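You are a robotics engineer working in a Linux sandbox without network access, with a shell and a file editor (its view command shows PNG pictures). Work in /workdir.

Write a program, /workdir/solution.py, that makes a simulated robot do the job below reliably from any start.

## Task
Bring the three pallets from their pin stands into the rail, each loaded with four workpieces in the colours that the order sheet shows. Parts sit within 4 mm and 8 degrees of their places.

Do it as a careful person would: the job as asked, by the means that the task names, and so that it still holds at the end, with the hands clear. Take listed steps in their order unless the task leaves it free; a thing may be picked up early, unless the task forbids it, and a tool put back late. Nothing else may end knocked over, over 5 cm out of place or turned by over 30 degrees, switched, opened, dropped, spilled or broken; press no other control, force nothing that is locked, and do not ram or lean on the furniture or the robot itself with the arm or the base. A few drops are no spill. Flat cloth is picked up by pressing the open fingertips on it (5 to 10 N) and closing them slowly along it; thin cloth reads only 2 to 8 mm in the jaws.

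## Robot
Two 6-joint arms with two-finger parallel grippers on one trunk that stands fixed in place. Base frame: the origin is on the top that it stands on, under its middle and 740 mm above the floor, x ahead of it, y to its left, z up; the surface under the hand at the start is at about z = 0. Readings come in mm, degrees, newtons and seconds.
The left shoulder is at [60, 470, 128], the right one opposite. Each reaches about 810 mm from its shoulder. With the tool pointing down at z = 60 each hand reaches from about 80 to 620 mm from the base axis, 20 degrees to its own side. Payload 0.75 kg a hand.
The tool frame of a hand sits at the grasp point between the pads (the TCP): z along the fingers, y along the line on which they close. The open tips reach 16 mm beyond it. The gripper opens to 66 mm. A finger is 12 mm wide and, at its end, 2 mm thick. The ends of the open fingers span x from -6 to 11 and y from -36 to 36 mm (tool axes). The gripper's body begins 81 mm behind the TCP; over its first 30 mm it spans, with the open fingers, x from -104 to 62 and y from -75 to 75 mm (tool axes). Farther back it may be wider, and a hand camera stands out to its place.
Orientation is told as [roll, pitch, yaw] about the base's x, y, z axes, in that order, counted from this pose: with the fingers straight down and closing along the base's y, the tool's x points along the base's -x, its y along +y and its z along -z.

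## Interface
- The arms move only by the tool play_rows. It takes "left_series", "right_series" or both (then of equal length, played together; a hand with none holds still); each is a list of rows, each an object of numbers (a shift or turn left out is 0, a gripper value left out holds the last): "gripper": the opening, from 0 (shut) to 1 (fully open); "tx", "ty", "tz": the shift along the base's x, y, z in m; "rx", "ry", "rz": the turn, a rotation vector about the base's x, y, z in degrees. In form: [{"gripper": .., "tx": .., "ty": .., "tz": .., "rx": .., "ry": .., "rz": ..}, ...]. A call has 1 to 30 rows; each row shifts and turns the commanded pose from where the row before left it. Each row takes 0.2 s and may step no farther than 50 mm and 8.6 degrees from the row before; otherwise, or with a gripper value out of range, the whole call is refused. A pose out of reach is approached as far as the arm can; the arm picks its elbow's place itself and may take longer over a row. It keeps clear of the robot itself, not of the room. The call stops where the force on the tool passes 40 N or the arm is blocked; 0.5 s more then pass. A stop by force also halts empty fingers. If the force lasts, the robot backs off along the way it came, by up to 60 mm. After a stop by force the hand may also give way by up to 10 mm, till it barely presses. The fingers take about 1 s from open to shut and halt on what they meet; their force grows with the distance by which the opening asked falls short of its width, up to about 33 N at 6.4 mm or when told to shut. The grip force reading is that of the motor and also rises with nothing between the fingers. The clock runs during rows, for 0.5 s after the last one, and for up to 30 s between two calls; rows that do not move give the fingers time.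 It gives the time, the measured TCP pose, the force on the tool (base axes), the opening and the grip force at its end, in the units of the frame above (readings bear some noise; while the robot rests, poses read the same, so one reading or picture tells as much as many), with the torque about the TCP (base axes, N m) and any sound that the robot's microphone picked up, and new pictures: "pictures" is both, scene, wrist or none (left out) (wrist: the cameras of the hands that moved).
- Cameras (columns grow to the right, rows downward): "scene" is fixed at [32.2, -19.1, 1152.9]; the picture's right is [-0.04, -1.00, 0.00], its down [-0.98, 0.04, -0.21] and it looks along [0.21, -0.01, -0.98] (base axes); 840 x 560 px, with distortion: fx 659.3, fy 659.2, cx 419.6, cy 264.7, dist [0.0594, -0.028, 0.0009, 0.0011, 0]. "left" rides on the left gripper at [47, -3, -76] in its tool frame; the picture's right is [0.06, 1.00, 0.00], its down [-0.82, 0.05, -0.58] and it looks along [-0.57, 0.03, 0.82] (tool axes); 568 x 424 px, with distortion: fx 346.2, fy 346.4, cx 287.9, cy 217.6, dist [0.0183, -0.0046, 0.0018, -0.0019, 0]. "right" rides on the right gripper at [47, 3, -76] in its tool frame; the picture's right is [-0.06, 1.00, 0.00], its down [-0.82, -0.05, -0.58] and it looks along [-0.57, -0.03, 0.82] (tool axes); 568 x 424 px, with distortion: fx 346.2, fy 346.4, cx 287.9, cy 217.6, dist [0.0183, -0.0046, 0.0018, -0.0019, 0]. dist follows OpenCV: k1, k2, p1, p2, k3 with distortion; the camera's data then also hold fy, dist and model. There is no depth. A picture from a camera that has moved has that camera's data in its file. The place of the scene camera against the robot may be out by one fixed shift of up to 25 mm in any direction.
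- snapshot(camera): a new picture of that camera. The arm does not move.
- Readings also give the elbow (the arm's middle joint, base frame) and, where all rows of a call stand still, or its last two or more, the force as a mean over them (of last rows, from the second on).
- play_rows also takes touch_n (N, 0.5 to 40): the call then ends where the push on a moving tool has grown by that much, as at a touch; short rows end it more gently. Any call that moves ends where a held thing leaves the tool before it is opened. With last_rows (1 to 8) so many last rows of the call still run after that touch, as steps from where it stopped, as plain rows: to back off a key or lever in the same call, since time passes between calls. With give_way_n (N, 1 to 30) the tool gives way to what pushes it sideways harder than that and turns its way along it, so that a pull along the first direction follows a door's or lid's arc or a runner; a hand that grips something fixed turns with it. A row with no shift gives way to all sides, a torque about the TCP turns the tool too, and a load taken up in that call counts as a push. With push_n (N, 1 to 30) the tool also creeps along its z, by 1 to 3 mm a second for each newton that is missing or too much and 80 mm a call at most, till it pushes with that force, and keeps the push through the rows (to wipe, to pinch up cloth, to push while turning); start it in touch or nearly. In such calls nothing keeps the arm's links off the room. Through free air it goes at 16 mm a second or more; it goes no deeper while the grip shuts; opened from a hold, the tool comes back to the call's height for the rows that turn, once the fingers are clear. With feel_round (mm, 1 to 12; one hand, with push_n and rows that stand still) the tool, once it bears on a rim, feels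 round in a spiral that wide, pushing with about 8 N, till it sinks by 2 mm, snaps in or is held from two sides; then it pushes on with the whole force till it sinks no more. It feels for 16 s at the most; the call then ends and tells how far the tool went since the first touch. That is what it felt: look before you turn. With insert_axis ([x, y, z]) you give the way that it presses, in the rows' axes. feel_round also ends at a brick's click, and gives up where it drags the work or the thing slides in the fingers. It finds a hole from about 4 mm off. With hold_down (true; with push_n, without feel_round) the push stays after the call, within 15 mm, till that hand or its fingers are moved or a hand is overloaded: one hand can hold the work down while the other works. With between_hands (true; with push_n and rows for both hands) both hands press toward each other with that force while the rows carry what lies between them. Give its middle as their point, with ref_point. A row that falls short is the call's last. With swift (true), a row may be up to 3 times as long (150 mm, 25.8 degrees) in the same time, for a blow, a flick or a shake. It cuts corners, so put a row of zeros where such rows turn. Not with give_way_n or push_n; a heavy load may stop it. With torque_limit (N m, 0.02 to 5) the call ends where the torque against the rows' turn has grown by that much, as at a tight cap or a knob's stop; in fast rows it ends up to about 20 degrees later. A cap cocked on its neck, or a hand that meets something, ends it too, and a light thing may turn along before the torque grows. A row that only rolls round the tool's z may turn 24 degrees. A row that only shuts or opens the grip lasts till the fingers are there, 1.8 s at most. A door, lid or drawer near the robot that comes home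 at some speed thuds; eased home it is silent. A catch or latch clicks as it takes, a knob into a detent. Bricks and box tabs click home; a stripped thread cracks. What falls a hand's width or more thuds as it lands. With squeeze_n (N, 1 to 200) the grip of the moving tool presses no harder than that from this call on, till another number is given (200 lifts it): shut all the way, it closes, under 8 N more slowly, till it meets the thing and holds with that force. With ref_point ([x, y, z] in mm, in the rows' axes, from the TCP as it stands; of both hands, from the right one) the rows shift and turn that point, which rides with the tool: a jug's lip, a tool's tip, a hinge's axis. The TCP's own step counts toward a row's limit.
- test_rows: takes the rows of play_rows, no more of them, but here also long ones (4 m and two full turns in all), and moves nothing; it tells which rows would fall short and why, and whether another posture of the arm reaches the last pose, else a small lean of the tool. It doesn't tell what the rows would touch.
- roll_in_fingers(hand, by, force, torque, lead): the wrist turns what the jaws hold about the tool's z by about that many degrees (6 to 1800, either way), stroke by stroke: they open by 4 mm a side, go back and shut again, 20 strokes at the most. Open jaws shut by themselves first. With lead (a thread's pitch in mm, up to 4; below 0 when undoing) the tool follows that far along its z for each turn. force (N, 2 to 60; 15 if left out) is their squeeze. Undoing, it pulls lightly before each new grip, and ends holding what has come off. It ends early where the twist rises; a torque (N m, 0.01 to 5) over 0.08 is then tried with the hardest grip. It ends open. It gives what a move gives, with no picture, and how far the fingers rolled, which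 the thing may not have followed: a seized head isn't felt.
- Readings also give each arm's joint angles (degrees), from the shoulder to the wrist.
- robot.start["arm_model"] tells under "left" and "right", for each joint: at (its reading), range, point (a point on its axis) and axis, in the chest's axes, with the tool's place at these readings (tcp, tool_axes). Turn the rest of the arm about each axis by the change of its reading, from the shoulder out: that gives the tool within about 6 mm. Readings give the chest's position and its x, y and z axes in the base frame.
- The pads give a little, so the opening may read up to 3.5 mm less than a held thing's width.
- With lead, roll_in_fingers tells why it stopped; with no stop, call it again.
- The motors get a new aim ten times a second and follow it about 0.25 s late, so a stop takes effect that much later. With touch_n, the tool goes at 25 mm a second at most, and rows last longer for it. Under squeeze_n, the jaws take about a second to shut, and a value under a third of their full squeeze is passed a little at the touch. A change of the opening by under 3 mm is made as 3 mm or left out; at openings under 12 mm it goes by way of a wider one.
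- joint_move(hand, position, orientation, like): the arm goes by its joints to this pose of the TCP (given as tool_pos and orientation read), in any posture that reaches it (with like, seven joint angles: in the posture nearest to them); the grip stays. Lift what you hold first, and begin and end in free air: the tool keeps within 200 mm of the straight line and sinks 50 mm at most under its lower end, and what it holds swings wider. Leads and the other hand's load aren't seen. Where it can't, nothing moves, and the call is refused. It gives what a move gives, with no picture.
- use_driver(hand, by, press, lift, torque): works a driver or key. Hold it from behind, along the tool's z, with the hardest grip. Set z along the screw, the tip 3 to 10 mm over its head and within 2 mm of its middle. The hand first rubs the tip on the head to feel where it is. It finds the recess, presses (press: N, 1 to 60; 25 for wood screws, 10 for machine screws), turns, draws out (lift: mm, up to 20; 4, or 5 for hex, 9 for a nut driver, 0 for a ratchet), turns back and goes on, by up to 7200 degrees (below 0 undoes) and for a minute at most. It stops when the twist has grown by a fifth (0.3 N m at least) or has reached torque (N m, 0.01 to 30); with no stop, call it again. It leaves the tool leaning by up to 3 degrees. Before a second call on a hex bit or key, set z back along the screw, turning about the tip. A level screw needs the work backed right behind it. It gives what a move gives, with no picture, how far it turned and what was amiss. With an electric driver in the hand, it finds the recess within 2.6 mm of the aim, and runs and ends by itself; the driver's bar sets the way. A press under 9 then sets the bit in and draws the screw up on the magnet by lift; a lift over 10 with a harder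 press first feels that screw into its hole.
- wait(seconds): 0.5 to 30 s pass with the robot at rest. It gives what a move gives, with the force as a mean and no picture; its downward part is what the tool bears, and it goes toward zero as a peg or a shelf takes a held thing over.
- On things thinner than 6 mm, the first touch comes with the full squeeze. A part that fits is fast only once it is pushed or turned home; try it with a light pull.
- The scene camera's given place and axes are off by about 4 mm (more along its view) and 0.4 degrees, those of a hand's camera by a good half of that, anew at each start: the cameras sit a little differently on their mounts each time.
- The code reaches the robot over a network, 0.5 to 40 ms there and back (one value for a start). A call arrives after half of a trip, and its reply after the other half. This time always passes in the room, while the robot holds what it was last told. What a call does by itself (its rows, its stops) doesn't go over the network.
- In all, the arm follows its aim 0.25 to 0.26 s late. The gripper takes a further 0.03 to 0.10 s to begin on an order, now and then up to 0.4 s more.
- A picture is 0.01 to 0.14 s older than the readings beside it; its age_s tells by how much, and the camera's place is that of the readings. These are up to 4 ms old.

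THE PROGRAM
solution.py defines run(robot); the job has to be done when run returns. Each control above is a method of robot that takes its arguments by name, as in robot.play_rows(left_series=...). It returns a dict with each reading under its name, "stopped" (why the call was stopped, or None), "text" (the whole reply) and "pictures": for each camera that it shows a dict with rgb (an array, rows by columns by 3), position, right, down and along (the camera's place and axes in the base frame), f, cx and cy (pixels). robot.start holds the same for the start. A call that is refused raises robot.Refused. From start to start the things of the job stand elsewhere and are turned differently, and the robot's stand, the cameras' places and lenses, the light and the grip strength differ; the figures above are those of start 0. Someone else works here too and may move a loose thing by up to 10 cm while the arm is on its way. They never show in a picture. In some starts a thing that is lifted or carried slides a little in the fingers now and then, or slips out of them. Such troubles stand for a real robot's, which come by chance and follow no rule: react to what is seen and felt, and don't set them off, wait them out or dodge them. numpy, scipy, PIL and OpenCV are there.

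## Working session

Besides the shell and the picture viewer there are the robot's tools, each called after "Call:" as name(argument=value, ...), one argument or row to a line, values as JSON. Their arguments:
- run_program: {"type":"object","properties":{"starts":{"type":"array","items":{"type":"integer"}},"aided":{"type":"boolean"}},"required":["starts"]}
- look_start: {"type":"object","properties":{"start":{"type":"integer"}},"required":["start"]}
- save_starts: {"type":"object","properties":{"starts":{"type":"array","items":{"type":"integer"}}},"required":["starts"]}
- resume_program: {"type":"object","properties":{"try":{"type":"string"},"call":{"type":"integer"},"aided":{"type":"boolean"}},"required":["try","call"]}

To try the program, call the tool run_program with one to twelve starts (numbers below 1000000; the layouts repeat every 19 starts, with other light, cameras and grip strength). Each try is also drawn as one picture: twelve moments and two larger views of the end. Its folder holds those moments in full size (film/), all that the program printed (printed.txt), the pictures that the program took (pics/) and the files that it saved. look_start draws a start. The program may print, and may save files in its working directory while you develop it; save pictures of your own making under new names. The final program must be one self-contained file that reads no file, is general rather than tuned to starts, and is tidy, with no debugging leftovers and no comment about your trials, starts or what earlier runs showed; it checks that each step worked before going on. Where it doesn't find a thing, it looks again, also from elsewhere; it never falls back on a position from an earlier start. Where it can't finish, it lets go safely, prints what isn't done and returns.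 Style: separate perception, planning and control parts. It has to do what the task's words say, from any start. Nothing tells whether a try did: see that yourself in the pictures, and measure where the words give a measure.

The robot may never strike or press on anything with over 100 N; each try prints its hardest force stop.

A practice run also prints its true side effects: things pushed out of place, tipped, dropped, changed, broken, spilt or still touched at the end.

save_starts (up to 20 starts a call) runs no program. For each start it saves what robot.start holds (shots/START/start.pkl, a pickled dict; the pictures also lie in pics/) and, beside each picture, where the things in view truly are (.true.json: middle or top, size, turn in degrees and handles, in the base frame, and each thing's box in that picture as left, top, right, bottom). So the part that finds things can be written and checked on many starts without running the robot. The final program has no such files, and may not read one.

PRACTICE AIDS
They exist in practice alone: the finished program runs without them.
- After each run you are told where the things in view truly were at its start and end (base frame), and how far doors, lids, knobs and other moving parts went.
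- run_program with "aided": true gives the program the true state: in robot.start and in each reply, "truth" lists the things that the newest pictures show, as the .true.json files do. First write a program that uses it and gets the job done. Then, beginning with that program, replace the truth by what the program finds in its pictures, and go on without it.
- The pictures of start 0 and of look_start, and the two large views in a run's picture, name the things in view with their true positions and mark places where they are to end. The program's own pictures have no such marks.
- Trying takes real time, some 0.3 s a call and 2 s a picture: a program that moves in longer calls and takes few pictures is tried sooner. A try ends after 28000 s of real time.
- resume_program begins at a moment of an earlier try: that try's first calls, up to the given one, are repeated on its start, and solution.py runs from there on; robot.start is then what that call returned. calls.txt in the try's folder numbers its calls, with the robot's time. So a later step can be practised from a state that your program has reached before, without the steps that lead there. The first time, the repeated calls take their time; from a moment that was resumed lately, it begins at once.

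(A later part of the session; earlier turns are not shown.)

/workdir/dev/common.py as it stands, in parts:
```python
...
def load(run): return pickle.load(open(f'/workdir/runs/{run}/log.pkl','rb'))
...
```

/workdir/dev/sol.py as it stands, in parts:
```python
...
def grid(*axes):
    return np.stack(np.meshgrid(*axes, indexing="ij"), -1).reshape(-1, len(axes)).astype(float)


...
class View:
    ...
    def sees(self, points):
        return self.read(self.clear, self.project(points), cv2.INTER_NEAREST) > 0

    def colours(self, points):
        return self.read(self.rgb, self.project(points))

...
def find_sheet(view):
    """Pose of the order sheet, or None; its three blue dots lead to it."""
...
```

```bash
cd /workdir; cat src/d_things.py src/g_model.py; cat dev/common.py dev/build.sh
```

```text
# =============================================================================
# Perception: workpieces, pallets and the order sheet
# =============================================================================

@dataclass
class Thing:
    kind: str           # "pallet", or a workpiece's colour
    pose: Pose
    support: float = 1.0


def piece_outline(pose, eye):
    eye, half = pose.inverse() @ eye, PIECE_HEIGHT / 2
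    parts = [flanks(eye, PIECE_RADIUS, 2 - half, half - 2, 8)]
    for end in (1, -1):
        shoulder = circle(Z * end * (half - 1), PIECE_RADIUS, 60)
        if end * eye[2] > half + 5:
            face = circle(Z * end * half, PIECE_RADIUS - 1, 60)
            bevel = np.cross(shoulder.directions, Z) + Z * end
            parts += [face, shoulder[np.sum(unit(eye - shoulder.points) * bevel, -1) > 0.45]]
        else:
            parts.append(shoulder[shoulder.facing(eye)])
    return joined(parts).at(pose)


def pallet_outline(pose, eye, pieces=()):
    """The edges of a pallet that its handle and the given pieces leave in sight."""
    local = pose.inverse() @ eye
    parts = []
    for corner in CORNERS:
        middle = np.r_[np.multiply(corner, POCKET_OFFSET), 0]
        hole = circle(middle + Z * POCKET_FLOOR, HOLE_RADIUS, 20)
        through = hole.points + (local - hole.points) * (POCKET_RIM - POCKET_FLOOR) / (local[2] - POCKET_FLOOR)
        bend = circle(middle + Z * POCKET_RIM, PALLET_HALF - POCKET_OFFSET - 0.2, 40)
        parts += [circle(middle + Z * POCKET_RIM, POCKET_RADIUS, 40),
                  hole[norm((through - middle)[:, :2]) < POCKET_RADIUS - 2],
                  bend[np.all((bend.points - middle)[:, :2] * corner > 1, -1)]]
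    for outward in (X, Y, -X, -Y):
        along = np.cross(Z, outward) * POCKET_OFFSET
        edge = outward * PALLET_HALF + Z * POCKET_RIM
        parts += [line(edge - along, edge + along, 12),
                  circle(outward * SCREW_OFFSET + Z * (POCKET_RIM + 0.2), 1.3, 12, 1)]
    plate = joined(parts).at(pose)
    plate = plate[~behind(plate.points, eye, pose @ Pose(Z * 38), HANDLE_RADIUS + 1, 38)]
    handle = joined([circle(Z * (HANDLE_TOP - 0.2), HANDLE_RADIUS - 0.3, 28),
                     flanks(local, HANDLE_RADIUS, HANDLE_TOP - 18, HANDLE_TOP - 2, 5)]).at(pose)
    outline = joined([plate, handle])
    for piece in pieces:
        outline = outline[~behind(outline.points, eye, piece, PIECE_RADIUS + 1.2, PIECE_HEIGHT + 2)]
    return outline


def top_colour(view, pose):
    """Median colour of the end of a piece that faces the camera, and how unevenly it is tinted."""
    end = np.sign((view.pose.p - pose.p) @ pose.axis) * PIECE_HEIGHT / 2
    points = pose @ np.concatenate([circle(Z * end, r, 16).points for r in (5, 10, 14)])
    colours = view.colours(points)
    tints = colours / (colours.sum(-1, keepdims=True) + 30)
    return np.median(colours, 0), np.mean(norm(tints - np.median(tints, 0)))


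def is_red(rgb):
    return rgb[..., 0] > 1.5 * np.maximum(rgb[..., 1], rgb[..., 2]) + 10


def is_blue(rgb):
    return (rgb[..., 2] > 1.5 * rgb[..., 0] + 12) & (rgb[..., 2] > 1.15 * rgb[..., 1])


def standing_pieces(view, middle, reach, count):
    """Fits of upright pieces within reach (along x and y) of a point, the best first."""
    step = 1.5
    shifts = grid(span(reach[0], step), span(reach[1], step), [0])
    top = np.r_[middle[:2], TRAY_FLOOR + PIECE_HEIGHT - 1]
    scores = view.match(circle(top, PIECE_RADIUS - 0.5, 28), shifts, step)
    starts = [Pose(top + shifts[i] - Z * PIECE_HEIGHT / 2) for i in peaks(scores, shifts, 8, count) if scores[i] > 0.2]
    fits = [view.fit(piece_outline, start, [5, 5, 3, 1, 1, 0.01], (3, 2, 2)) for start in starts]
    return distinct([fit for fit in fits if fit.seen > 0.6], 30)


def distinct(found, apart):
    """The best supported of things that would stand in one another."""
    kept = []
    for one in sorted(found, key=lambda one: -one.support):
        if all(norm((one.pose.p - other.pose.p)[:2]) > apart for other in kept):
            kept.append(one)
    return kept


def handle_blueness(view, pose):
    points = pose @ circle(Z * HANDLE_TOP, HANDLE_RADIUS / 2, 12).points
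    return np.mean(is_blue(view.colours(points)))


def level_pallets(view, middle, reach, count):
    """Fits of level pallets, on a stand or on the bench, within reach of a point."""
    fits = []
    shifts = grid(span(reach[0], 2), span(reach[1], 2), [0])
    for height in (STAND_HEIGHT, 2.0):
        feet = np.r_[middle[:2], height] + shifts
        feet = feet[is_blue(view.colours(feet + Z * HANDLE_TOP))]
        handle = view.match(circle(feet.mean(0) + Z * HANDLE_TOP, HANDLE_RADIUS, 16), feet - feet.mean(0), 1.5) \
            if len(feet) else np.zeros(1)
        for i in peaks(handle, feet, 8, 2 * count):
            fits.append(settle_pallet(view, Pose(feet[i]), 4, np.arange(-45, 45, 5), [4, 4, 3, 1, 1, 5]))
    return distinct([fit for fit in fits if fit.seen > 0.3 and handle_blueness(view, fit.pose) > 0.7], 60)[:count]


def settle_pallet(view, guess, reach, yaws, slack, pieces=()):
    """Fit of a pallet that lies within reach of a guess and is turned from it by about one of the yaws."""
    def shape(pose, eye):
        return pallet_outline(pose, eye, pieces)

    step = 1.0 if view.scale(guess.p) > 1.2 else 2.0
    shifts = grid(span(reach, step), span(reach, step), [0]) @ guess.R.T
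    tries = []
    for yaw in yaws:
        pose = guess @ upright([0, 0, 0], yaw)
        outline = shape(pose, view.pose.p)
        outline = outline[view.sees(outline.points) & (outline.sense == 0)][::2]
        if len(outline) > 15:
            scores = view.match(outline, shifts, step)
            tries.append((scores.max(), pose.shifted(shifts[scores.argmax()])))
    if not tries:
        return Fit(guess, 0.0, 0.0, np.full(6, 99.0))
    return view.fit(shape, max(tries, key=lambda one: one[0])[1], slack, (4, 3, 2, 1.5, 1.5))


def held_thing(view, shape, expected):
    """Fit of what the fingers hold, all in the tool frame; it may have slid or swung about the pads."""
    shifts = grid(span(12, 1), [0], 5 + span(12, 1))
    tries = []
    for swing in span(40, 4):
        pose = Pose([0, 0, 0], turn(Y * swing)) @ expected
        outline = shape(pose, view.pose.p)
        scores = view.match(outline[outline.sense == 0][::3], shifts, 0.7) - 0.004 * norm(shifts) - 0.002 * abs(swing)
        tries.append((scores.max(), pose.shifted(shifts[scores.argmax()])))
    starts = [expected] + [pose for _, pose in sorted(tries, key=lambda one: -one[0])[:4]]
    fits = [view.fit(shape, start, [3, 1, 3, 1, 3, 3], (5, 3, 2, 1.5, 1.5)) for start in starts]
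    return max(fits, key=lambda fit: fit.support - 0.004 * angle(fit.pose.axis, expected.axis))


SHEET_SLOPE, SHEET_WIDTH, SHEET_LENGTH = 59.5, 420.0, 297.0
DIAGRAM_MIDDLE, DIAGRAM_PITCH, DISC_OFFSET, DISC_RADIUS = 145.0, 132.0, 30.6, 24.0


def disc_middle(bay, corner):
    """Where the sheet shows a pocket, from the middle of its lower edge: x up the sheet, y to the left."""
    return np.array([DIAGRAM_MIDDLE + corner[0] * DISC_OFFSET, (1 - bay) * DIAGRAM_PITCH + corner[1] * DISC_OFFSET, 0])


def sheet_outline(pose, eye):
    discs = [circle(disc_middle(bay, corner), DISC_RADIUS, 12) for bay in range(3) for corner in CORNERS]
    return joined(discs + [circle(disc_middle(bay, (0, 0)), 8.3, 8) for bay in range(3)]).at(pose)


def find_sheet(view):
    """Pose of the order sheet, or None; its three blue dots lead to it."""
    dots = np.array([disc_middle(bay, (0, 0)) for bay in range(3)])
    shifts = grid(span(200, 3), span(300, 3), [0])
    tries = []
    for yaw in span(24, 2):
        pose = Pose([500, 0, 4], turn(Z * yaw) @ turn(-Y * SHEET_SLOPE))
        likely = shifts[is_blue(view.colours(pose @ dots + shifts[:, None])).sum(1) >= 2]
        if len(likely):
            scores = view.match(sheet_outline(pose, None), likely, 3)
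            tries.append((scores.max(), pose.shifted(likely[scores.argmax()])))
    fits = [view.fit(sheet_outline, pose, [10, 10, 4, 1, 3, 4]) for _, pose in sorted(tries, key=lambda t: -t[0])[:4]]
    best = max(fits, key=lambda fit: fit.support * fit.seen, default=None)
    return best.pose if best and best.support > 0.55 and best.seen > 0.3 else None


def read_order(view, sheet):
    """The colours of those discs on the sheet that can be told, by (bay, corner)."""
    order = {}
    for bay in range(3):
        bare = sheet @ (disc_middle(bay, (0, 0)) + grid([-52, -12, 12, 52], [0], [0]))
        white = np.median(view.colours(bare).mean(-1))
        for corner in CORNERS:
            points = sheet @ (disc_middle(bay, corner) + grid([-16, -12, 12, 16], span(8, 4), [0]))
            colours = view.colours(points[view.sees(points)])
            rim = sheet @ circle(disc_middle(bay, corner), DISC_RADIUS + 3.5, 24).points
            if len(colours) < 8 or np.mean(view.colours(rim).mean(-1) > 0.7 * white) < 0.5:
                continue
            shade = colours.mean(-1) / white
            votes = {"red": is_red(colours), "black": ~is_red(colours) & (shade < 0.5),
                     "silver": ~is_red(colours) & (shade > 0.62)}
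            order.update({(bay, corner): name for name, vote in votes.items() if vote.mean() > 0.8})
    return order


# =============================================================================
# Control: the arm's kinematics, its errors and its friction
# =============================================================================

JOINTS = [0, 1, 3, 4, 5, 6]     # the readings that stand for real joints


class Chain:
    """The arm as its motors report it."""

    def __init__(self, start, hand):
        model = start["arm_model"][hand]
        chest = np.round(start["chest position"])
        self.home = np.array(model["at"], float)[JOINTS]
        self.limits = np.array(model["range"], float)[JOINTS]
        self.points = np.array(model["point"], float)[JOINTS] + chest
        self.axes = unit(np.array(model["axis"], float)[JOINTS])
        self.tool = Pose(model["tcp"] + chest, nearest_rotation(model["tool_axes"]))

    def forward(self, q):
        """The tool's pose, and each joint's axis with a point on it."""
        link, axes, points = Pose([0, 0, 0]), [], []
        for axis, point, change in zip(self.axes, self.points, q - self.home):
            axes.append(link.R @ axis)
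            points.append(link @ point)
            R = turn(axis * change)
            link = link @ Pose(point - R @ point, R)
        return link @ self.tool, np.array(axes), np.array(points)

    def pose(self, q):
        return self.forward(q)[0]

    def inverse(self, pose, q):
        """Joint angles near q that give this pose, or None."""
        for _ in range(40):
            here, axes, points = self.forward(q)
            change = np.linalg.lstsq(jacobian(axes, points, here.p), here.step_to(pose), rcond=None)[0]
            largest = np.abs(change).max()
            q = q + change * min(1, 15 / max(largest, 1e-9))
            if largest < 1e-2:
                return q
        return None


def jacobian(axes, points, point):
    return np.r_[np.radians(np.cross(axes, point - points)).T, axes.T]


class Calibration:
    """What lies between the readings and the tool's true pose in the world.

    A Kalman filter over six joint offsets, the sag of three joints under the
    hand's weight, the base's shift and a small turn of the camera.
    """

    SAGGING = [1, 2, 4]
    SCATTER = np.diag([0.4, 0.4, 0.4, 0.12, 0.12, 0.12]) ** 2

    def __init__(self, chain, mount):
        self.chain, self.mount = chain, mount
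        self.state = np.zeros(15)
        self.doubt = np.diag([2.0] * 6 + [0.5] * 3 + [15, 15, 1.5] + [0.2] * 3) ** 2

    def _loads(self, q):
        tool, axes, points = self.chain.forward(q)
        return np.sum(np.cross(Z, tool @ [0, 0, -130] - points) * axes, -1)[self.SAGGING] / 300

    def _offsets(self, q):
        offsets = self.state[:6].copy()
        offsets[self.SAGGING] += self.state[6:9] * self._loads(q)
        return offsets

    def tool(self, q):
        return self.chain.pose(q + self._offsets(q)).shifted(self.state[9:12])

    def camera(self, q):
        return self.tool(q) @ Pose(self.mount.p, turn(self.state[12:]) @ self.mount.R)

    def joints(self, pose, near):
        """The readings at which the tool truly has this pose, or None."""
        offsets = self._offsets(near)
        true = self.chain.inverse(pose.shifted(-self.state[9:12]), near + offsets)
        return None if true is None else true - self._offsets(true - offsets)

    def _slopes(self, q):
        tool, axes, points = self.chain.forward(q + self._offsets(q))
        moves = jacobian(axes, points, tool @ self.mount.p)
        return np.c_[moves, moves[:, self.SAGGING] * self._loads(q), np.eye(6, 3), np.r_[np.zeros((3, 3)), tool.R]]

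    def camera_doubt(self, q):
        slopes = self._slopes(q)
        return slopes @ self.doubt @ slopes.T + self.SCATTER

    def learn(self, q, step, information):
        """Take in that the camera was found this step away from where it was expected."""
        spread = self.doubt @ self._slopes(q).T
        weight = information @ np.linalg.inv(np.eye(6) + self.camera_doubt(q) @ information)
        if step @ weight @ step > 60:
            return False
        self.state = self.state + spread @ weight @ step
        self.doubt = self.doubt - spread @ weight @ spread.T
        return True


class Friction:
    """How far each joint trails its command: a bias, plus a dead band against the way it turns."""

    def __init__(self):
        self.state = np.c_[np.zeros(6), [0.28, 0.6, 0.42, 0.2, 0.12, 0.25]]
        self.doubt = np.tile(np.diag([0.7, 0.07]) ** 2, (6, 1, 1))

    def lead(self, way):
        return self.state[:, 0] + way * self.state[:, 1]

    def forget(self, degrees):
        self.doubt[:, 0, 0] += degrees ** 2

    def learn(self, way, lag):
        row = np.c_[np.ones(6), way]
        spread = np.einsum("jab,jb->ja", self.doubt, row)
        expected = np.sum(spread * row, -1) + 0.1 ** 2 + ((1 - np.abs(way)) * self.state[:, 1]) ** 2
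        gain = spread / expected[:, None]
        self.state += gain * (lag - self.lead(way))[:, None]
        self.state[:, 1] = np.clip(self.state[:, 1], 0.05, 1.0)
        self.doubt -= gain[:, :, None] * spread[:, None, :]


def read_pose(reply, hand):
    roll, pitch, yaw = reply[hand + "_orientation"]
    return Pose(reply[hand + "_tool_pos"], turn(Z * yaw) @ turn(Y * pitch) @ turn(X * roll) @ downward(Z).R)


def read_joints(chain, reply, hand):
    """Joint angles from the tool's pose, which is read more finely than they are."""
    coarse = np.array(reply[hand + "_joint angles"], float)[JOINTS]
    fine = chain.inverse(read_pose(reply, hand), coarse)
    return fine if fine is not None and np.abs(fine - coarse).max() < 0.5 else coarse


import sys,pickle,json,glob,time; sys.path.insert(0,'/workdir/dev')
from sol import *
np.set_printoptions(precision=2,suppress=True,linewidth=220,floatmode='fixed',sign=' ')
def shot(i): return pickle.load(open(f'/workdir/shots/{i}/start.pkl','rb'))
def truth(i,cam='scene'): return json.load(open(glob.glob(f'/workdir/shots/{i}/pics/*{cam}*.true.json')[0]))['things']
def load(run): return pickle.load(open(f'/workdir/runs/{run}/log.pkl','rb'))
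def bgr(v,k=1,gamma=1,mask=False):
    im=(255*(np.clip(v.rgb,0,255)/255)**gamma).astype(np.uint8)[...,::-1].copy()
    if mask: im[v.clear==0]=im[v.clear==0]//2+np.array([40,0,40],np.uint8)
    return cv2.resize(im,None,fx=k,fy=k,interpolation=cv2.INTER_CUBIC if k>=1 else cv2.INTER_AREA)
def draw(im,v,pts,k=1,col=(0,255,255),r=1):
    for u in v.project(pts):
        if abs(u).max()<3000: cv2.circle(im,tuple((((u+.5)*k-.5)*8).round().astype(int)),int(r*8),col,-1,cv2.LINE_AA,3)
def text(im,t,xy=None,col=(0,255,255),s=.6): cv2.putText(im,t,xy or (5,im.shape[0]-8),0,s,col,2 if s>.5 else 1)
def sheet(ims,cols,out='/workdir/tmp/a.png'):
    ims=list(ims)
    while len(ims)%cols: ims.append(ims[0]*0)
    cv2.imwrite(out,np.vstack([np.hstack(ims[k:k+cols]) for k in range(0,len(ims),cols)]))
def top(v,c,half,z,res,gamma=.7):
    P=grid(c[0]-span(half,res),c[1]-span(half,res),[z]); n=len(span(half,res))
    return (255*(np.clip(v.colours(P.reshape(n,n,3)),0,255)/255)**gamma).astype(np.uint8)[...,::-1].copy()
#!/bin/bash
cd /workdir; cat src/[a-z]_*.py > dev/sol.py; python -c "import ast;ast.parse(open('dev/sol.py').read())" && python -m pyflakes dev/sol.py 2>/dev/null; true
```

View /workdir/start0/pics/000_scene.png

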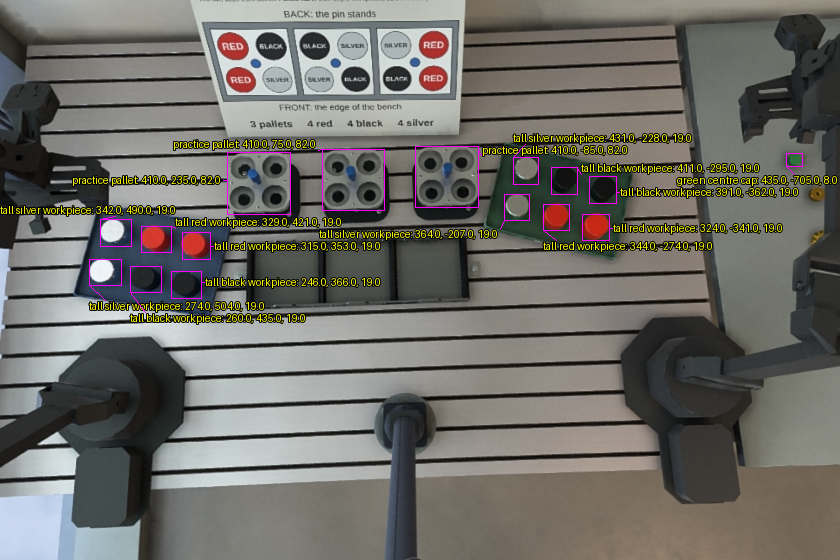

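```bash
cd /workdir; cat dev/exp004.py | head -230; cat dev/explore_head.py; cat solution.py | tail -60
```

```text
import numpy as np, pickle, time, os
from scipy.spatial.transform import Rotation as Rot
R0=np.diag([-1.,1,-1])
def rot(o): return Rot.from_euler('xyz',o,degrees=True).as_matrix()@R0
class Rec:
    def __init__(s,robot):
        s.r=robot; s.log=[('start',{},robot.start)]; s.last=robot.start
        s.cmd={h:(np.array(robot.start[h+'_tool_pos']),rot(robot.start[h+'_orientation'])) for h in('left','right')}
    def call(s,name,tag='',**k):
        t=time.time()
        o=getattr(s.r,name)(**k)
        s.log.append((name,dict(k,tag=tag,cmd={h:(v[0].copy(),v[1].copy()) for h,v in s.cmd.items()}),o))
        if 'left_tool_pos' in o: s.last=o
        s.dt=time.time()-t
        return o
    def go(s,h,p,o,pic='none',g=None,step=30,tag='',hold=2,**kw):
        p=np.array(p,float);R=rot(o);p0,Ra=s.cmd[h]
        rv=Rot.from_matrix(R@Ra.T).as_rotvec(degrees=True);d=p-p0
        n=int(max(1,np.ceil(np.linalg.norm(d)/step),np.ceil(np.linalg.norm(rv)/7)))
        row=dict(tx=d[0]/n/1e3,ty=d[1]/n/1e3,tz=d[2]/n/1e3,rx=rv[0]/n,ry=rv[1]/n,rz=rv[2]/n)
        row={k:float(v) for k,v in row.items()}
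        if g is not None: row['gripper']=g
        rows=[dict(row) for _ in range(n)]+[{'tx':0.0} for _ in range(hold)]
        s.cmd[h]=(p,R)
        while rows:
            part,rows=rows[:30],rows[30:]
            k=dict(kw)
            if pic!='none' and not rows: k['pictures']=pic
            out=s.call('play_rows',tag=tag,**{h+'_series':part},**k)
        print(len(s.log)-1,tag,h,'cmd',p.round(1),np.round(o,1),'err',(np.array(out[h+'_tool_pos'])-p).round(1),'ori',out[h+'_orientation'],'F',out[h+'_wrist_force'],'gap',out[h+'_finger_gap'],out[h+'_grasp_force'],'t',out['t'],'stop',out['stopped'],'real %.1f'%s.dt)
        return out
    def save(s): pickle.dump(s.log,open('log.pkl','wb'))
R0=np.diag([-1.,1,-1]); J6=[0,1,3,4,5,6]
def rot(o): return Rot.from_euler('xyz',o,degrees=True).as_matrix()@R0
class Kin:
    def __init__(s,start,h):
        m=start['arm_model'][h]; c=np.array(start['chest position'])*0+[0,0,128]
        s.at=np.array(m['at'])[J6]; s.pt=np.array(m['point'])[J6]+c; a=np.array(m['axis'])[J6]; s.ax=a/np.linalg.norm(a,axis=1)[:,None]
        s.tcp=np.array(m['tcp'])+c; u,_,vt=np.linalg.svd(np.array(m['tool_axes']).T); s.R=u@vt
    def fk(s,q):
        R=np.eye(3); t=np.zeros(3); A=[];P=[]
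        for a,p,d in zip(s.ax,s.pt,q-s.at):
            A.append(R@a); P.append(R@p+t)
            Q=Rot.from_rotvec(a*d,degrees=True).as_matrix(); t=t+R@(p-Q@p); R=R@Q
        return R@s.tcp+t,R@s.R,np.array(A),np.array(P)
    def jac(s,q,point=None):
        p,R,A,P=s.fk(q); p=p if point is None else point
        return np.r_[np.cross(A,p-P).T*np.pi/180,A.T]
    def ik(s,p,R,q):
        q=q.copy()
        for _ in range(30):
            p0,Ra,_,_=s.fk(q); e=np.r_[p-p0,Rot.from_matrix(R@Ra.T).as_rotvec(degrees=True)]
            d=np.linalg.solve(s.jac(q),e); q+=d*min(1,15/max(abs(d).max(),1e-9))
            if abs(d).max()<1e-4: break
        return q
TH={'left':np.array([0.55,-1.34,1.02,-0.12,-1.06,0.03,0.54,-0.46,0.01]),'right':np.array([0.58,1.14,-0.82,-2.93,1.27,-1.07,-0.19,-0.24,0.02])}
D=np.array([.25,.7,.6,.3,.4,.3])
class Sv:
    def __init__(s,r,h):
        s.r=r;s.h=h;s.K=Kin(r.last if 'arm_model' in r.last else r.log[0][2],h); s.dir=np.zeros(6)
    def q(s):
        o=s.r.last; return s.K.ik(np.array(o[s.h+'_tool_pos']),rot(o[s.h+'_orientation']),np.array(o[s.h+'_joint angles'])[J6])
    def delta(s,q):
        p,R,A,P=s.K.fk(q); g=np.array([np.cross(p-R[:,2]*130-P[j],[0,0,-1])@A[j] for j in range(6)])/300
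        d=TH[s.h][:6].copy(); d[[1,2,4]]+=TH[s.h][6:]*g[[1,2,4]]; return d
    def want(s,p,yaw):
        q=s.K.ik(np.array(p,float),rot([0,0,yaw]),s.q()); return q-s.delta(q)
    def qc(s): return s.K.ik(*s.r.cmd[s.h],s.q())
    def goq(s,qc,**k):
        p,R,_,_=s.K.fk(qc); d=qc-s.qc(); s.dir=np.where(abs(d)>.02,np.sign(d),s.dir)
        return s.r.go(s.h,p,Rot.from_matrix(R@R0).as_euler('xyz',degrees=True),**k)
    def err(s,p,yaw): 
        q=s.q(); return s.K.fk(q+s.delta(q))[0]-p
    def go(s,p,yaw,n=0,**k):
        qs=s.want(p,yaw); pic=k.pop('pic','none')
        for it in range(n+1):
            e=qs-s.q(); qc=s.qc()
            if it and np.linalg.norm(s.err(p,yaw))<0.5: break
            act=abs(e)>np.array([.03,.04,.05,.08,.08,.3])
            sg=np.sign(e); new=qc+np.where(act,e+np.where(sg!=s.dir,sg*D*1.5,0),0)
            o=s.goq(new,**k); k['step']=2
            print('     true err',s.err(p,yaw).round(2))
        if pic!='none': s.r.call('play_rows',tag=k.get('tag','')+' pic',pictures=pic,**{s.h+'_series':[{'tx':0.0}]})
    def grip(s,g,pic='none',**k):
        if pic!='none': k['pictures']=pic
        o=s.r.call('play_rows',tag='grip',**{s.h+'_series':[{'gripper':g},{'tx':0.0},{'tx':0.0}]},**k)
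        print(len(s.r.log)-1,'grip',g,o[s.h+'_finger_gap'],o[s.h+'_grasp_force'],o[s.h+'_tool_pos'],o[s.h+'_wrist_force'],o['t'],o['stopped'],[l for l in o['text'].split('\n') if 'sound' in l])
def run(robot):
    r=Rec(robot); rng=np.random.default_rng(0)
    try:
        L=Sv(r,'left');Rr=Sv(r,'right')
        for S,places in((L,[([260,200,150],45),([280,60,150],-45),([300,430,150],0)]),(Rr,[([240,-70,150],45),([280,40,150],-45)])):
            for p,yaw in places:
                S.go(p,yaw,tag='fr0'); q0=S.qc()
                for k in range(14): S.goq(q0+rng.uniform(-1,1,6)*[1,2.2,2.2,1.5,1.5,1.5],step=3,tag='fr',hold=2)
                for w in(1,3): r.call('wait',tag='wait',seconds=w)
            S.go([300,S.K.pt[0][1]*.9,200],0)
        for S,py,by,wps in((L,235,199,[((315,353),(1,1)),((246,366),(1,-1)),((342,490),(-1,-1)),((329,421),(-1,1))]),(Rr,-85,-49,[((364,-207),(1,1)),((411,-295),(-1,1))])):
            S.go([410,py,200],0,tag='p0'); S.go([408,py,140],0,n=2,tag='p1',pic='wrist')
            S.go([412,py,104],0,n=3,step=10,tag='p2'); S.grip(0.0,'wrist')
            S.go([412,py,130],0,step=6,tag='lift',pic='wrist')
            S.go([262,by,110],0,step=20,tag='carry',pic='wrist')
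            S.go([262,by,82],0,n=3,step=8,tag='hover',pic='wrist')
            S.go([262,by,58],0,n=1,step=5,tag='down',pic='wrist')
            S.go([262,by,50],0,step=2,tag='down2')
            S.grip(0.5); S.go([262,by,100],0,step=10,tag='up'); S.grip(1.0); S.go([240,by,110],0,tag='look',pic='both')
            for w,(sx,sy) in wps:
                yaw=45*sx*sy; off=2*np.array([np.cos(np.radians(yaw)),np.sin(np.radians(yaw))]); w=np.array(w)+off
                S.go([*w,110],yaw,tag='w0'); S.go([*w,75],yaw,n=1,tag='w1',pic='wrist')
                S.go([*w,36],yaw,n=2,step=10,tag='w2'); S.grip(0.0,'wrist')
                S.go([*w,110],yaw,step=15,tag='wlift')
                t=np.array([260+27*sx,by+27*sy])+off
                S.go([*t,110],yaw,tag='wcarry',pic='wrist')
                S.go([*t,62],yaw,n=1,step=10,tag='whover',pic='wrist')
                S.go([*t,52],yaw,n=5,step=3,tag='wlow',pic='wrist')
                S.go([*t,45],yaw,step=2,tag='win'); S.go([*t,39],yaw,step=2,tag='win2',pic='wrist')
                S.grip(46/66); S.go([*t,70],yaw,step=6,tag='wup'); S.go([*t,110],yaw,g=1.0,tag='wup2',pic='wrist')
            S.go([300,S.K.pt[0][1]*.9,200],0)
        r.call('snapshot',camera='scene')
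        S=Rr; S.go([200,-250,60],0); S.grip(0.0); S.go([200,-250,25],0,step=8,n=1)
        o=r.go('right',r.cmd['right'][0]-[0,0,30],Rot.from_matrix(r.cmd['right'][1]@R0).as_euler('xyz',degrees=True),step=2,tag='touch',touch_n=4); print(o['text'][:300])
        for k in range(5): r.go('right',r.cmd['right'][0]+[0,0,4*k],Rot.from_matrix(r.cmd['right'][1]@R0).as_euler('xyz',degrees=True),step=2,tag='after')
    finally:
        r.save()
import numpy as np, pickle, time, os
from scipy.spatial.transform import Rotation as Rot
R0=np.diag([-1.,1,-1])
def rot(o): return Rot.from_euler('xyz',o,degrees=True).as_matrix()@R0
class Rec:
    def __init__(s,robot):
        s.r=robot; s.log=[('start',{},robot.start)]; s.last=robot.start
        s.cmd={h:(np.array(robot.start[h+'_tool_pos']),rot(robot.start[h+'_orientation'])) for h in('left','right')}
    def call(s,name,tag='',**k):
        t=time.time()
        o=getattr(s.r,name)(**k)
        s.log.append((name,dict(k,tag=tag,cmd={h:(v[0].copy(),v[1].copy()) for h,v in s.cmd.items()}),o))
        if 'left_tool_pos' in o: s.last=o
        s.dt=time.time()-t
        return o
    def go(s,h,p,o,pic='none',g=None,step=30,tag='',hold=2,**kw):
        p=np.array(p,float);R=rot(o);p0,Ra=s.cmd[h]
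        rv=Rot.from_matrix(R@Ra.T).as_rotvec(degrees=True);d=p-p0
        n=int(max(1,np.ceil(np.linalg.norm(d)/step),np.ceil(np.linalg.norm(rv)/7)))
        row=dict(tx=d[0]/n/1e3,ty=d[1]/n/1e3,tz=d[2]/n/1e3,rx=rv[0]/n,ry=rv[1]/n,rz=rv[2]/n)
        row={k:float(v) for k,v in row.items()}
        if g is not None: row['gripper']=g
        rows=[dict(row) for _ in range(n)]+[{'tx':0.0} for _ in range(hold)]
        s.cmd[h]=(p,R)
        while rows:
            part,rows=rows[:30],rows[30:]
            k=dict(kw)
            if pic!='none' and not rows: k['pictures']=pic
            out=s.call('play_rows',tag=tag,**{h+'_series':part},**k)
        print(len(s.log)-1,tag,h,'cmd',p.round(1),np.round(o,1),'err',(np.array(out[h+'_tool_pos'])-p).round(1),'ori',out[h+'_orientation'],'F',out[h+'_wrist_force'],'gap',out[h+'_finger_gap'],out[h+'_grasp_force'],'t',out['t'],'stop',out['stopped'],'real %.1f'%s.dt)
        return out
    def save(s): pickle.dump(s.log,open('log.pkl','wb'))
        return out
    def save(s): pickle.dump(s.log,open('log.pkl','wb'))
R0=np.diag([-1.,1,-1]); J6=[0,1,3,4,5,6]
def rot(o): return Rot.from_euler('xyz',o,degrees=True).as_matrix()@R0
class Kin:
    def __init__(s,start,h):
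        m=start['arm_model'][h]; c=np.array(start['chest position'])*0+[0,0,128]
        s.at=np.array(m['at'])[J6]; s.pt=np.array(m['point'])[J6]+c; a=np.array(m['axis'])[J6]; s.ax=a/np.linalg.norm(a,axis=1)[:,None]
        s.tcp=np.array(m['tcp'])+c; u,_,vt=np.linalg.svd(np.array(m['tool_axes']).T); s.R=u@vt
    def fk(s,q):
        R=np.eye(3); t=np.zeros(3); A=[];P=[]
        for a,p,d in zip(s.ax,s.pt,q-s.at):
            A.append(R@a); P.append(R@p+t)
            Q=Rot.from_rotvec(a*d,degrees=True).as_matrix(); t=t+R@(p-Q@p); R=R@Q
        return R@s.tcp+t,R@s.R,np.array(A),np.array(P)
    def jac(s,q,point=None):
        p,R,A,P=s.fk(q); p=p if point is None else point
        return np.r_[np.cross(A,p-P).T*np.pi/180,A.T]
    def ik(s,p,R,q):
        q=q.copy()
        for _ in range(30):
            p0,Ra,_,_=s.fk(q); e=np.r_[p-p0,Rot.from_matrix(R@Ra.T).as_rotvec(degrees=True)]
            d=np.linalg.solve(s.jac(q),e); q+=d*min(1,15/max(abs(d).max(),1e-9))
            if abs(d).max()<1e-4: break
        return q
def run(robot):
    r=Rec(robot); H=('left','right'); K={h:Kin(robot.start,h) for h in H}; t0=time.time()
    try:
        r.go('left',[300,400,200],[0,0,0]); r.go('right',[300,-400,200],[0,0,0])
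        r.go('left',[260,170,200],[0,0,45]); r.go('right',[260,-150,200],[0,0,-45])
        r.go('left',[260,170,110],[0,0,45]); r.go('right',[260,-150,110],[0,0,-45])
        qc={h:K[h].ik(*r.cmd[h],np.array(r.last[h+'_joint angles'])[J6]) for h in H}
        def seq(ds,tag,hold=0):
            k={}
            for h in H:
                rows=[]
                for d in ds:
                    qc[h]=qc[h]+d; p,R,_,_=K[h].fk(qc[h]); p0,Ra=r.cmd[h]
                    v=np.r_[(p-p0)/1e3,Rot.from_matrix(R@Ra.T).as_rotvec(degrees=True)]
                    rows.append(dict(zip(('tx','ty','tz','rx','ry','rz'),map(float,v)))); r.cmd[h]=(p,R)
                k[h+'_series']=rows+[{'tx':0.0}]*hold
            r.call('play_rows',tag=tag,**k)
        one=np.array([1,1,1,1,-1,1.])
        for sg in(1,-1,1):
            for k in range(24): seq([one*.1*sg],'stair')
        for k in range(12): seq([one*.001*(-1)**k],'tiny')
        for j in(0,1,2):
            for sg in(-1,1):
                for k in range(12): seq([np.eye(6)[j]*.2*sg],'single%d'%j)
        for n in(1,5,15):
            for k in range(6):
                for sg in(-1,1): seq([one*2.*sg/n]*n,'rep%d'%n)
        W=np.array([.3,.55,.45,.15,.25,.3]); rng=np.random.default_rng(1); prev=np.zeros(6)
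        for amp in(1.,1.5):
            for k in range(14):
                d=rng.uniform(-.5,.5,6); a=np.array([1,1,-1,-1,.8,.8,-.8,-.8,.6,.6,-.6,-.6,0])*amp
                seq([d-prev]+[W*x for x in np.diff(np.r_[0,a])],'shake%.1f'%amp); prev=d
        print('real',time.time()-t0)
    finally:
        r.save()
```

```bash
cd /workdir; python - <<'E'
import json,glob
for i in (0,6,17):
    t=json.load(open(glob.glob(f'shots/{i}/pics/*scene*.true.json')[0]))
    print(i, t.keys())
    for th in t['things']:
        print('  ',{k:v for k,v in th.items() if k!='box'})
    if i==0: continue
E
cat dev/t28.py | head -60; ls runs/004_start0; 
```

```text
0 dict_keys(['time_s', 'things'])
   {'name': 'practice pallet', 'centre': [410.0, 235.0, 82.0], 'size': [104.0, 104.0, 56.0], 'yaw': -90.0, 'tilt': 0, 'foot_top_z': [54.0, 110.0]}
   {'name': 'practice pallet', 'centre': [410.0, 75.0, 82.0], 'size': [104.0, 104.0, 56.0], 'yaw': -90.0, 'tilt': 0, 'foot_top_z': [54.0, 110.0]}
   {'name': 'practice pallet', 'centre': [410.0, -85.0, 82.0], 'size': [104.0, 104.0, 56.0], 'yaw': -90.0, 'tilt': 0, 'foot_top_z': [54.0, 110.0]}
   {'name': 'tall red workpiece', 'centre': [329.0, 421.0, 19.0], 'size': [40.0, 40.0, 30.0], 'yaw': 79.0, 'tilt': 0, 'foot_top_z': [4.0, 34.0]}
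   {'name': 'tall silver workpiece', 'centre': [274.0, 504.0, 19.0], 'size': [40.0, 40.0, 30.0], 'yaw': 79.0, 'tilt': 0, 'foot_top_z': [4.0, 34.0]}
   {'name': 'tall red workpiece', 'centre': [315.0, 353.0, 19.0], 'size': [40.0, 40.0, 30.0], 'yaw': 79.0, 'tilt': 0, 'foot_top_z': [4.0, 34.0]}
   {'name': 'tall black workpiece', 'centre': [246.0, 366.0, 19.0], 'size': [40.0, 40.0, 30.0], 'yaw': 79.0, 'tilt': 0, 'foot_top_z': [4.0, 34.0]}
   {'name': 'tall silver workpiece', 'centre': [342.0, 490.0, 19.0], 'size': [40.0, 40.0, 30.0], 'yaw': 79.0, 'tilt': 0, 'foot_top_z': [4.0, 34.0]}
   {'name': 'tall black workpiece', 'centre': [411.0, -295.0, 19.0], 'size': [40.0, 40.0, 30.0], 'yaw': 73.0, 'tilt': 0, 'foot_top_z': [4.0, 34.0]}
   {'name': 'tall black workpiece', 'centre': [260.0, 435.0, 19.0], 'size': [40.0, 40.0, 30.0], 'yaw': 79.0, 'tilt': 0, 'foot_top_z': [4.0, 34.0]}
   {'name': 'tall silver workpiece', 'centre': [364.0, -207.0, 19.0], 'size': [40.0, 40.0, 30.0], 'yaw': 73.0, 'tilt': 0, 'foot_top_z': [4.0, 34.0]}
   {'name': 'tall black workpiece', 'centre': [391.0, -362.0, 19.0], 'size': [40.0, 40.0, 30.0], 'yaw': 73.0, 'tilt': 0, 'foot_top_z': [4.0, 34.0]}
   {'name': 'tall red workpiece', 'centre': [324.0, -341.0, 19.0], 'size': [40.0, 40.0, 30.0], 'yaw': 73.0, 'tilt': 0, 'foot_top_z': [4.0, 34.0]}
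   {'name': 'tall silver workpiece', 'centre': [431.0, -228.0, 19.0], 'size': [40.0, 40.0, 30.0], 'yaw': 73.0, 'tilt': 0, 'foot_top_z': [4.0, 34.0]}
   {'name': 'tall red workpiece', 'centre': [344.0, -274.0, 19.0], 'size': [40.0, 40.0, 30.0], 'yaw': 73.0, 'tilt': 0, 'foot_top_z': [4.0, 34.0]}
   {'name': 'green centre cap', 'centre': [435.0, -705.0, 8.0], 'size': [22.0, 22.0, 15.0], 'yaw': -90.0, 'tilt': 0, 'foot_top_z': [0.0, 15.0]}
6 dict_keys(['time_s', 'things'])
   {'name': 'practice pallet', 'centre': [410.0, 185.0, 82.0], 'size': [104.0, 104.0, 56.0], 'yaw': -90.0, 'tilt': 0, 'foot_top_z': [54.0, 110.0]}
   {'name': 'practice pallet', 'centre': [410.0, 25.0, 82.0], 'size': [104.0, 104.0, 56.0], 'yaw': -90.0, 'tilt': 0, 'foot_top_z': [54.0, 110.0]}
   {'name': 'practice pallet', 'centre': [532.0, -276.0, 28.0], 'size': [104.0, 104.0, 56.0], 'yaw': -150.0, 'tilt': 0, 'foot_top_z': [0.0, 56.0]}
   {'name': 'tall red workpiece', 'centre': [373.0, 416.0, 19.0], 'size': [40.0, 40.0, 30.0], 'yaw': 69.0, 'tilt': 0, 'foot_top_z': [4.0, 34.0]}
   {'name': 'tall silver workpiece', 'centre': [333.0, 506.0, 19.0], 'size': [40.0, 40.0, 30.0], 'yaw': 69.0, 'tilt': 0, 'foot_top_z': [4.0, 34.0]}
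   {'name': 'tall red workpiece', 'centre': [348.0, 351.0, 19.0], 'size': [40.0, 40.0, 30.0], 'yaw': 69.0, 'tilt': 0, 'foot_top_z': [4.0, 34.0]}
   {'name': 'tall black workpiece', 'centre': [283.0, 376.0, 19.0], 'size': [40.0, 40.0, 30.0], 'yaw': 69.0, 'tilt': 0, 'foot_top_z': [4.0, 34.0]}
   {'name': 'tall silver workpiece', 'centre': [398.0, 482.0, 19.0], 'size': [40.0, 40.0, 30.0], 'yaw': 69.0, 'tilt': 0, 'foot_top_z': [4.0, 34.0]}
   {'name': 'tall black workpiece', 'centre': [311.0, -340.0, 19.0], 'size': [40.0, 40.0, 30.0], 'yaw': 98.0, 'tilt': 0, 'foot_top_z': [4.0, 34.0]}
   {'name': 'tall black workpiece', 'centre': [308.0, 441.0, 19.0], 'size': [40.0, 40.0, 30.0], 'yaw': 69.0, 'tilt': 0, 'foot_top_z': [4.0, 34.0]}
   {'name': 'tall silver workpiece', 'centre': [233.0, -280.0, 19.0], 'size': [40.0, 40.0, 30.0], 'yaw': 98.0, 'tilt': 0, 'foot_top_z': [4.0, 34.0]}
   {'name': 'tall black workpiece', 'centre': [320.0, -409.0, 19.0], 'size': [40.0, 40.0, 30.0], 'yaw': 98.0, 'tilt': 0, 'foot_top_z': [4.0, 34.0]}
   {'name': 'tall red workpiece', 'centre': [251.0, -418.0, 19.0], 'size': [40.0, 40.0, 30.0], 'yaw': 98.0, 'tilt': 0, 'foot_top_z': [4.0, 34.0]}
   {'name': 'tall silver workpiece', 'centre': [302.0, -270.0, 19.0], 'size': [40.0, 40.0, 30.0], 'yaw': 98.0, 'tilt': 0, 'foot_top_z': [4.0, 34.0]}
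   {'name': 'tall red workpiece', 'centre': [242.0, -349.0, 19.0], 'size': [40.0, 40.0, 30.0], 'yaw': 98.0, 'tilt': 0, 'foot_top_z': [4.0, 34.0]}
   {'name': 'green centre cap', 'centre': [435.0, -755.0, 8.0], 'size': [22.0, 22.0, 15.0], 'yaw': -90.0, 'tilt': 0, 'foot_top_z': [0.0, 15.0]}
17 dict_keys(['time_s', 'things'])
   {'name': 'practice pallet', 'centre': [383.0, 122.0, 32.0], 'size': [104.0, 104.0, 56.0], 'yaw': -180.0, 'tilt': 0, 'foot_top_z': [4.0, 60.0]}
   {'name': 'practice pallet', 'centre': [467.0, 367.0, 28.0], 'size': [104.0, 104.0, 56.0], 'yaw': -18.0, 'tilt': 0, 'foot_top_z': [0.0, 56.0]}
   {'name': 'practice pallet', 'centre': [410.0, -135.0, 82.0], 'size': [104.0, 104.0, 56.0], 'yaw': -90.0, 'tilt': 0, 'foot_top_z': [54.0, 110.0]}
   {'name': 'tall red workpiece', 'centre': [293.0, 433.0, 19.0], 'size': [40.0, 40.0, 30.0], 'yaw': 86.0, 'tilt': 0, 'foot_top_z': [4.0, 34.0]}
   {'name': 'tall silver workpiece', 'centre': [228.0, 507.0, 19.0], 'size': [40.0, 40.0, 30.0], 'yaw': 86.0, 'tilt': 0, 'foot_top_z': [4.0, 34.0]}
   {'name': 'tall red workpiece', 'centre': [288.0, 363.0, 19.0], 'size': [40.0, 40.0, 30.0], 'yaw': 86.0, 'tilt': 0, 'foot_top_z': [4.0, 34.0]}
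   {'name': 'tall black workpiece', 'centre': [219.0, 367.0, 19.0], 'size': [40.0, 40.0, 30.0], 'yaw': 86.0, 'tilt': 0, 'foot_top_z': [4.0, 34.0]}
   {'name': 'tall silver workpiece', 'centre': [298.0, 502.0, 19.0], 'size': [40.0, 40.0, 30.0], 'yaw': 86.0, 'tilt': 0, 'foot_top_z': [4.0, 34.0]}
   {'name': 'tall black workpiece', 'centre': [416.0, -346.0, 19.0], 'size': [40.0, 40.0, 30.0], 'yaw': 91.0, 'tilt': 0, 'foot_top_z': [4.0, 34.0]}
   {'name': 'tall black workpiece', 'centre': [223.0, 437.0, 19.0], 'size': [40.0, 40.0, 30.0], 'yaw': 86.0, 'tilt': 0, 'foot_top_z': [4.0, 34.0]}
   {'name': 'tall silver workpiece', 'centre': [345.0, -277.0, 19.0], 'size': [40.0, 40.0, 30.0], 'yaw': 91.0, 'tilt': 0, 'foot_top_z': [4.0, 34.0]}
   {'name': 'tall black workpiece', 'centre': [418.0, -416.0, 19.0], 'size': [40.0, 40.0, 30.0], 'yaw': 91.0, 'tilt': 0, 'foot_top_z': [4.0, 34.0]}
   {'name': 'tall red workpiece', 'centre': [348.0, -417.0, 19.0], 'size': [40.0, 40.0, 30.0], 'yaw': 91.0, 'tilt': 0, 'foot_top_z': [4.0, 34.0]}
   {'name': 'tall silver workpiece', 'centre': [415.0, -276.0, 19.0], 'size': [40.0, 40.0, 30.0], 'yaw': 91.0, 'tilt': 0, 'foot_top_z': [4.0, 34.0]}
   {'name': 'tall red workpiece', 'centre': [346.0, -347.0, 19.0], 'size': [40.0, 40.0, 30.0], 'yaw': 91.0, 'tilt': 0, 'foot_top_z': [4.0, 34.0]}
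   {'name': 'green supply tray', 'centre': [381.0, -346.0, 7.0], 'size': [235.0, 165.0, 13.0], 'yaw': -89.0, 'tilt': 0, 'foot_top_z': [0.0, 13.0]}
from common import *
V=pickle.load(open('../tmp/views4.pkl','rb')); ims=[]
for ids,c in(((92,97,99,101,106,109,115),(410,235)),((233,238,240,242,247,250,256),(410,-85))):
    f=level_pallets(V[ids[0]][0],np.array(c),(60,60),2)[0]; exp=V[ids[1]][1].inverse()@f.pose; exp.p[1]=0; print(exp.p,exp.axis)
    for i in ids[1:6]:
        v,tool,gap=V[i]; t0=time.time(); h=held_thing(v.at(tool.inverse()@v.pose),pallet_outline,exp); W=tool@h.pose
        print(i,h.pose.p,exp.step_to(h.pose)[3:],'%.2f %.2f'%(h.support,h.seen),h.spread,W.p,turn_vector(W.R),'%.1f'%(time.time()-t0))
        if i==ids[3]: im=bgr(v,1,.8); draw(im,v,pallet_outline(W,v.pose.p).points); ims.append(im)
log=load('003_start0'); s=log[0][2]
for h in('left','right'):
    ch=Chain(s,h); m=measure_mount(View(s['pictures'][h]),h,s[h+'_finger_gap']); cal=Calibration(ch,m); cal.doubt[9,9]=4; cal.doubt[10,10]=1
    items=[(i,o) for i,(n,k,o) in enumerate(log) if h in (o.get('pictures') or {}) and h+'_tool_pos' in o]
    for i,o in items:
        q=read_joints(ch,o,h); v=View(o['pictures'][h]); mask_fingers(v,m,o[h+'_finger_gap']); r=fit_slots(v.at(cal.camera(q)),40,cal.camera_doubt(q)); r and cal.learn(q,*r)
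    for i,o in items:
        if i not in(34,35,36,37,38,47,48,49): continue
        q=read_joints(ch,o,h); v=View(o['pictures'][h]); mask_fingers(v,m,o[h+'_finger_gap']); v=v.at(cal.camera(q))
        for y in(199,75,-49):
            b=find_bay(v,np.array([275,y+10,3.]),50)
            if b is not None: print(i,h,v.pose.p,y,b)
            if b is not None and y!=75 and i in(34,35,47,38): im=bgr(v,1,.8); draw(im,v,bay_outline(Pose(b),None).points); ims.append(im)
sheet(ims,3)
S=pickle.load(open('../tmp/scenes.pkl','rb'))
for i,(v,rail) in S.items(): print(i,[None if (b:=find_bay(v,rail+[0,k*124,0],15)) is None else (b-rail-[0,k*124,0])[:2] for k in(1,0,-1)])
calls.txt
film
film.png
log.pkl
pics
printed.txt
solution.py
```

```bash
cd /workdir/dev; ./build.sh; python - <<'E'
from common import *
S=pickle.load(open('../tmp/scenes.pkl','rb'))
best=None
for i,(v,rail) in S.items():
    s=find_sheet(v); print(i,s.p,s.yaw,rail)
    P=s@grid(297-np.arange(0,297,.5),210-np.arange(0,420,.5),[0]); seen=v.sees(P).mean()
    if best is None or seen>best[0]: best=(seen,v.colours(P.reshape(594,840,3)),i)
print(best[0],best[2]); cv2.imwrite('../tmp/a.png',best[1][...,::-1].clip(0,255).astype(np.uint8))
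E
```

```text
0 [ 516.10   97.19    5.64] -1.3376564865013307 [ 260.00   75.00    3.00]
1 [ 452.87   24.05    4.16] 2.6374553041257918 [ 210.00   75.00    3.00]
2 [ 493.42   56.46    5.69] -1.6667396612129717 [ 260.00   25.00    3.00]
3 [497.84 -61.87   6.60] 2.910649852483694 [ 260.00   25.00    3.00]
4 [511.64 -62.39   6.97] -3.19922684896822 [ 260.00   25.00    3.00]
5 [ 506.34   82.13    5.73] -3.9679285567159464 [ 260.00   75.00    3.00]
6 [ 507.97   82.45    4.81] -3.5075763351733986 [ 260.00   25.00    3.00]
7 [ 504.81   34.90    6.30] 2.9965292698070534 [260.00 -25.00   3.00]
8 [ 416.52   70.71    5.50] -0.31895026803301213 [ 160.00   75.00    3.00]
9 [ 506.15   78.20    6.72] 0.29237099511889886 [ 260.00   25.00    3.00]
10 [ 501.15   16.61    5.63] 4.2166315618838786 [ 260.00   25.00    3.00]
11 [ 516.68   10.63    6.16] 0.022702212384479142 [ 260.00   25.00    3.00]
12 [504.41 -15.72   5.15] 5.615780996010714 [ 260.00   25.00    3.00]
13 [ 521.00   76.46    7.76] -0.15455040001779008 [ 260.00   25.00    3.00]
14 [ 508.70  163.48    5.47] 1.5725415080373935 [ 260.00   75.00    3.00]
15 [ 487.32   53.28    6.01] -0.6251231058017195 [ 260.00   25.00    3.00]
16 [ 504.70   94.47    5.43] 2.2943443202921836 [ 260.00   75.00    3.00]
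17 [ 493.67   13.78    6.18] -1.1006142891185997 [ 260.00   25.00    3.00]
18 [ 496.11   60.88    5.74] 4.063230784745989 [ 260.00   25.00    3.00]
1.0 6
```

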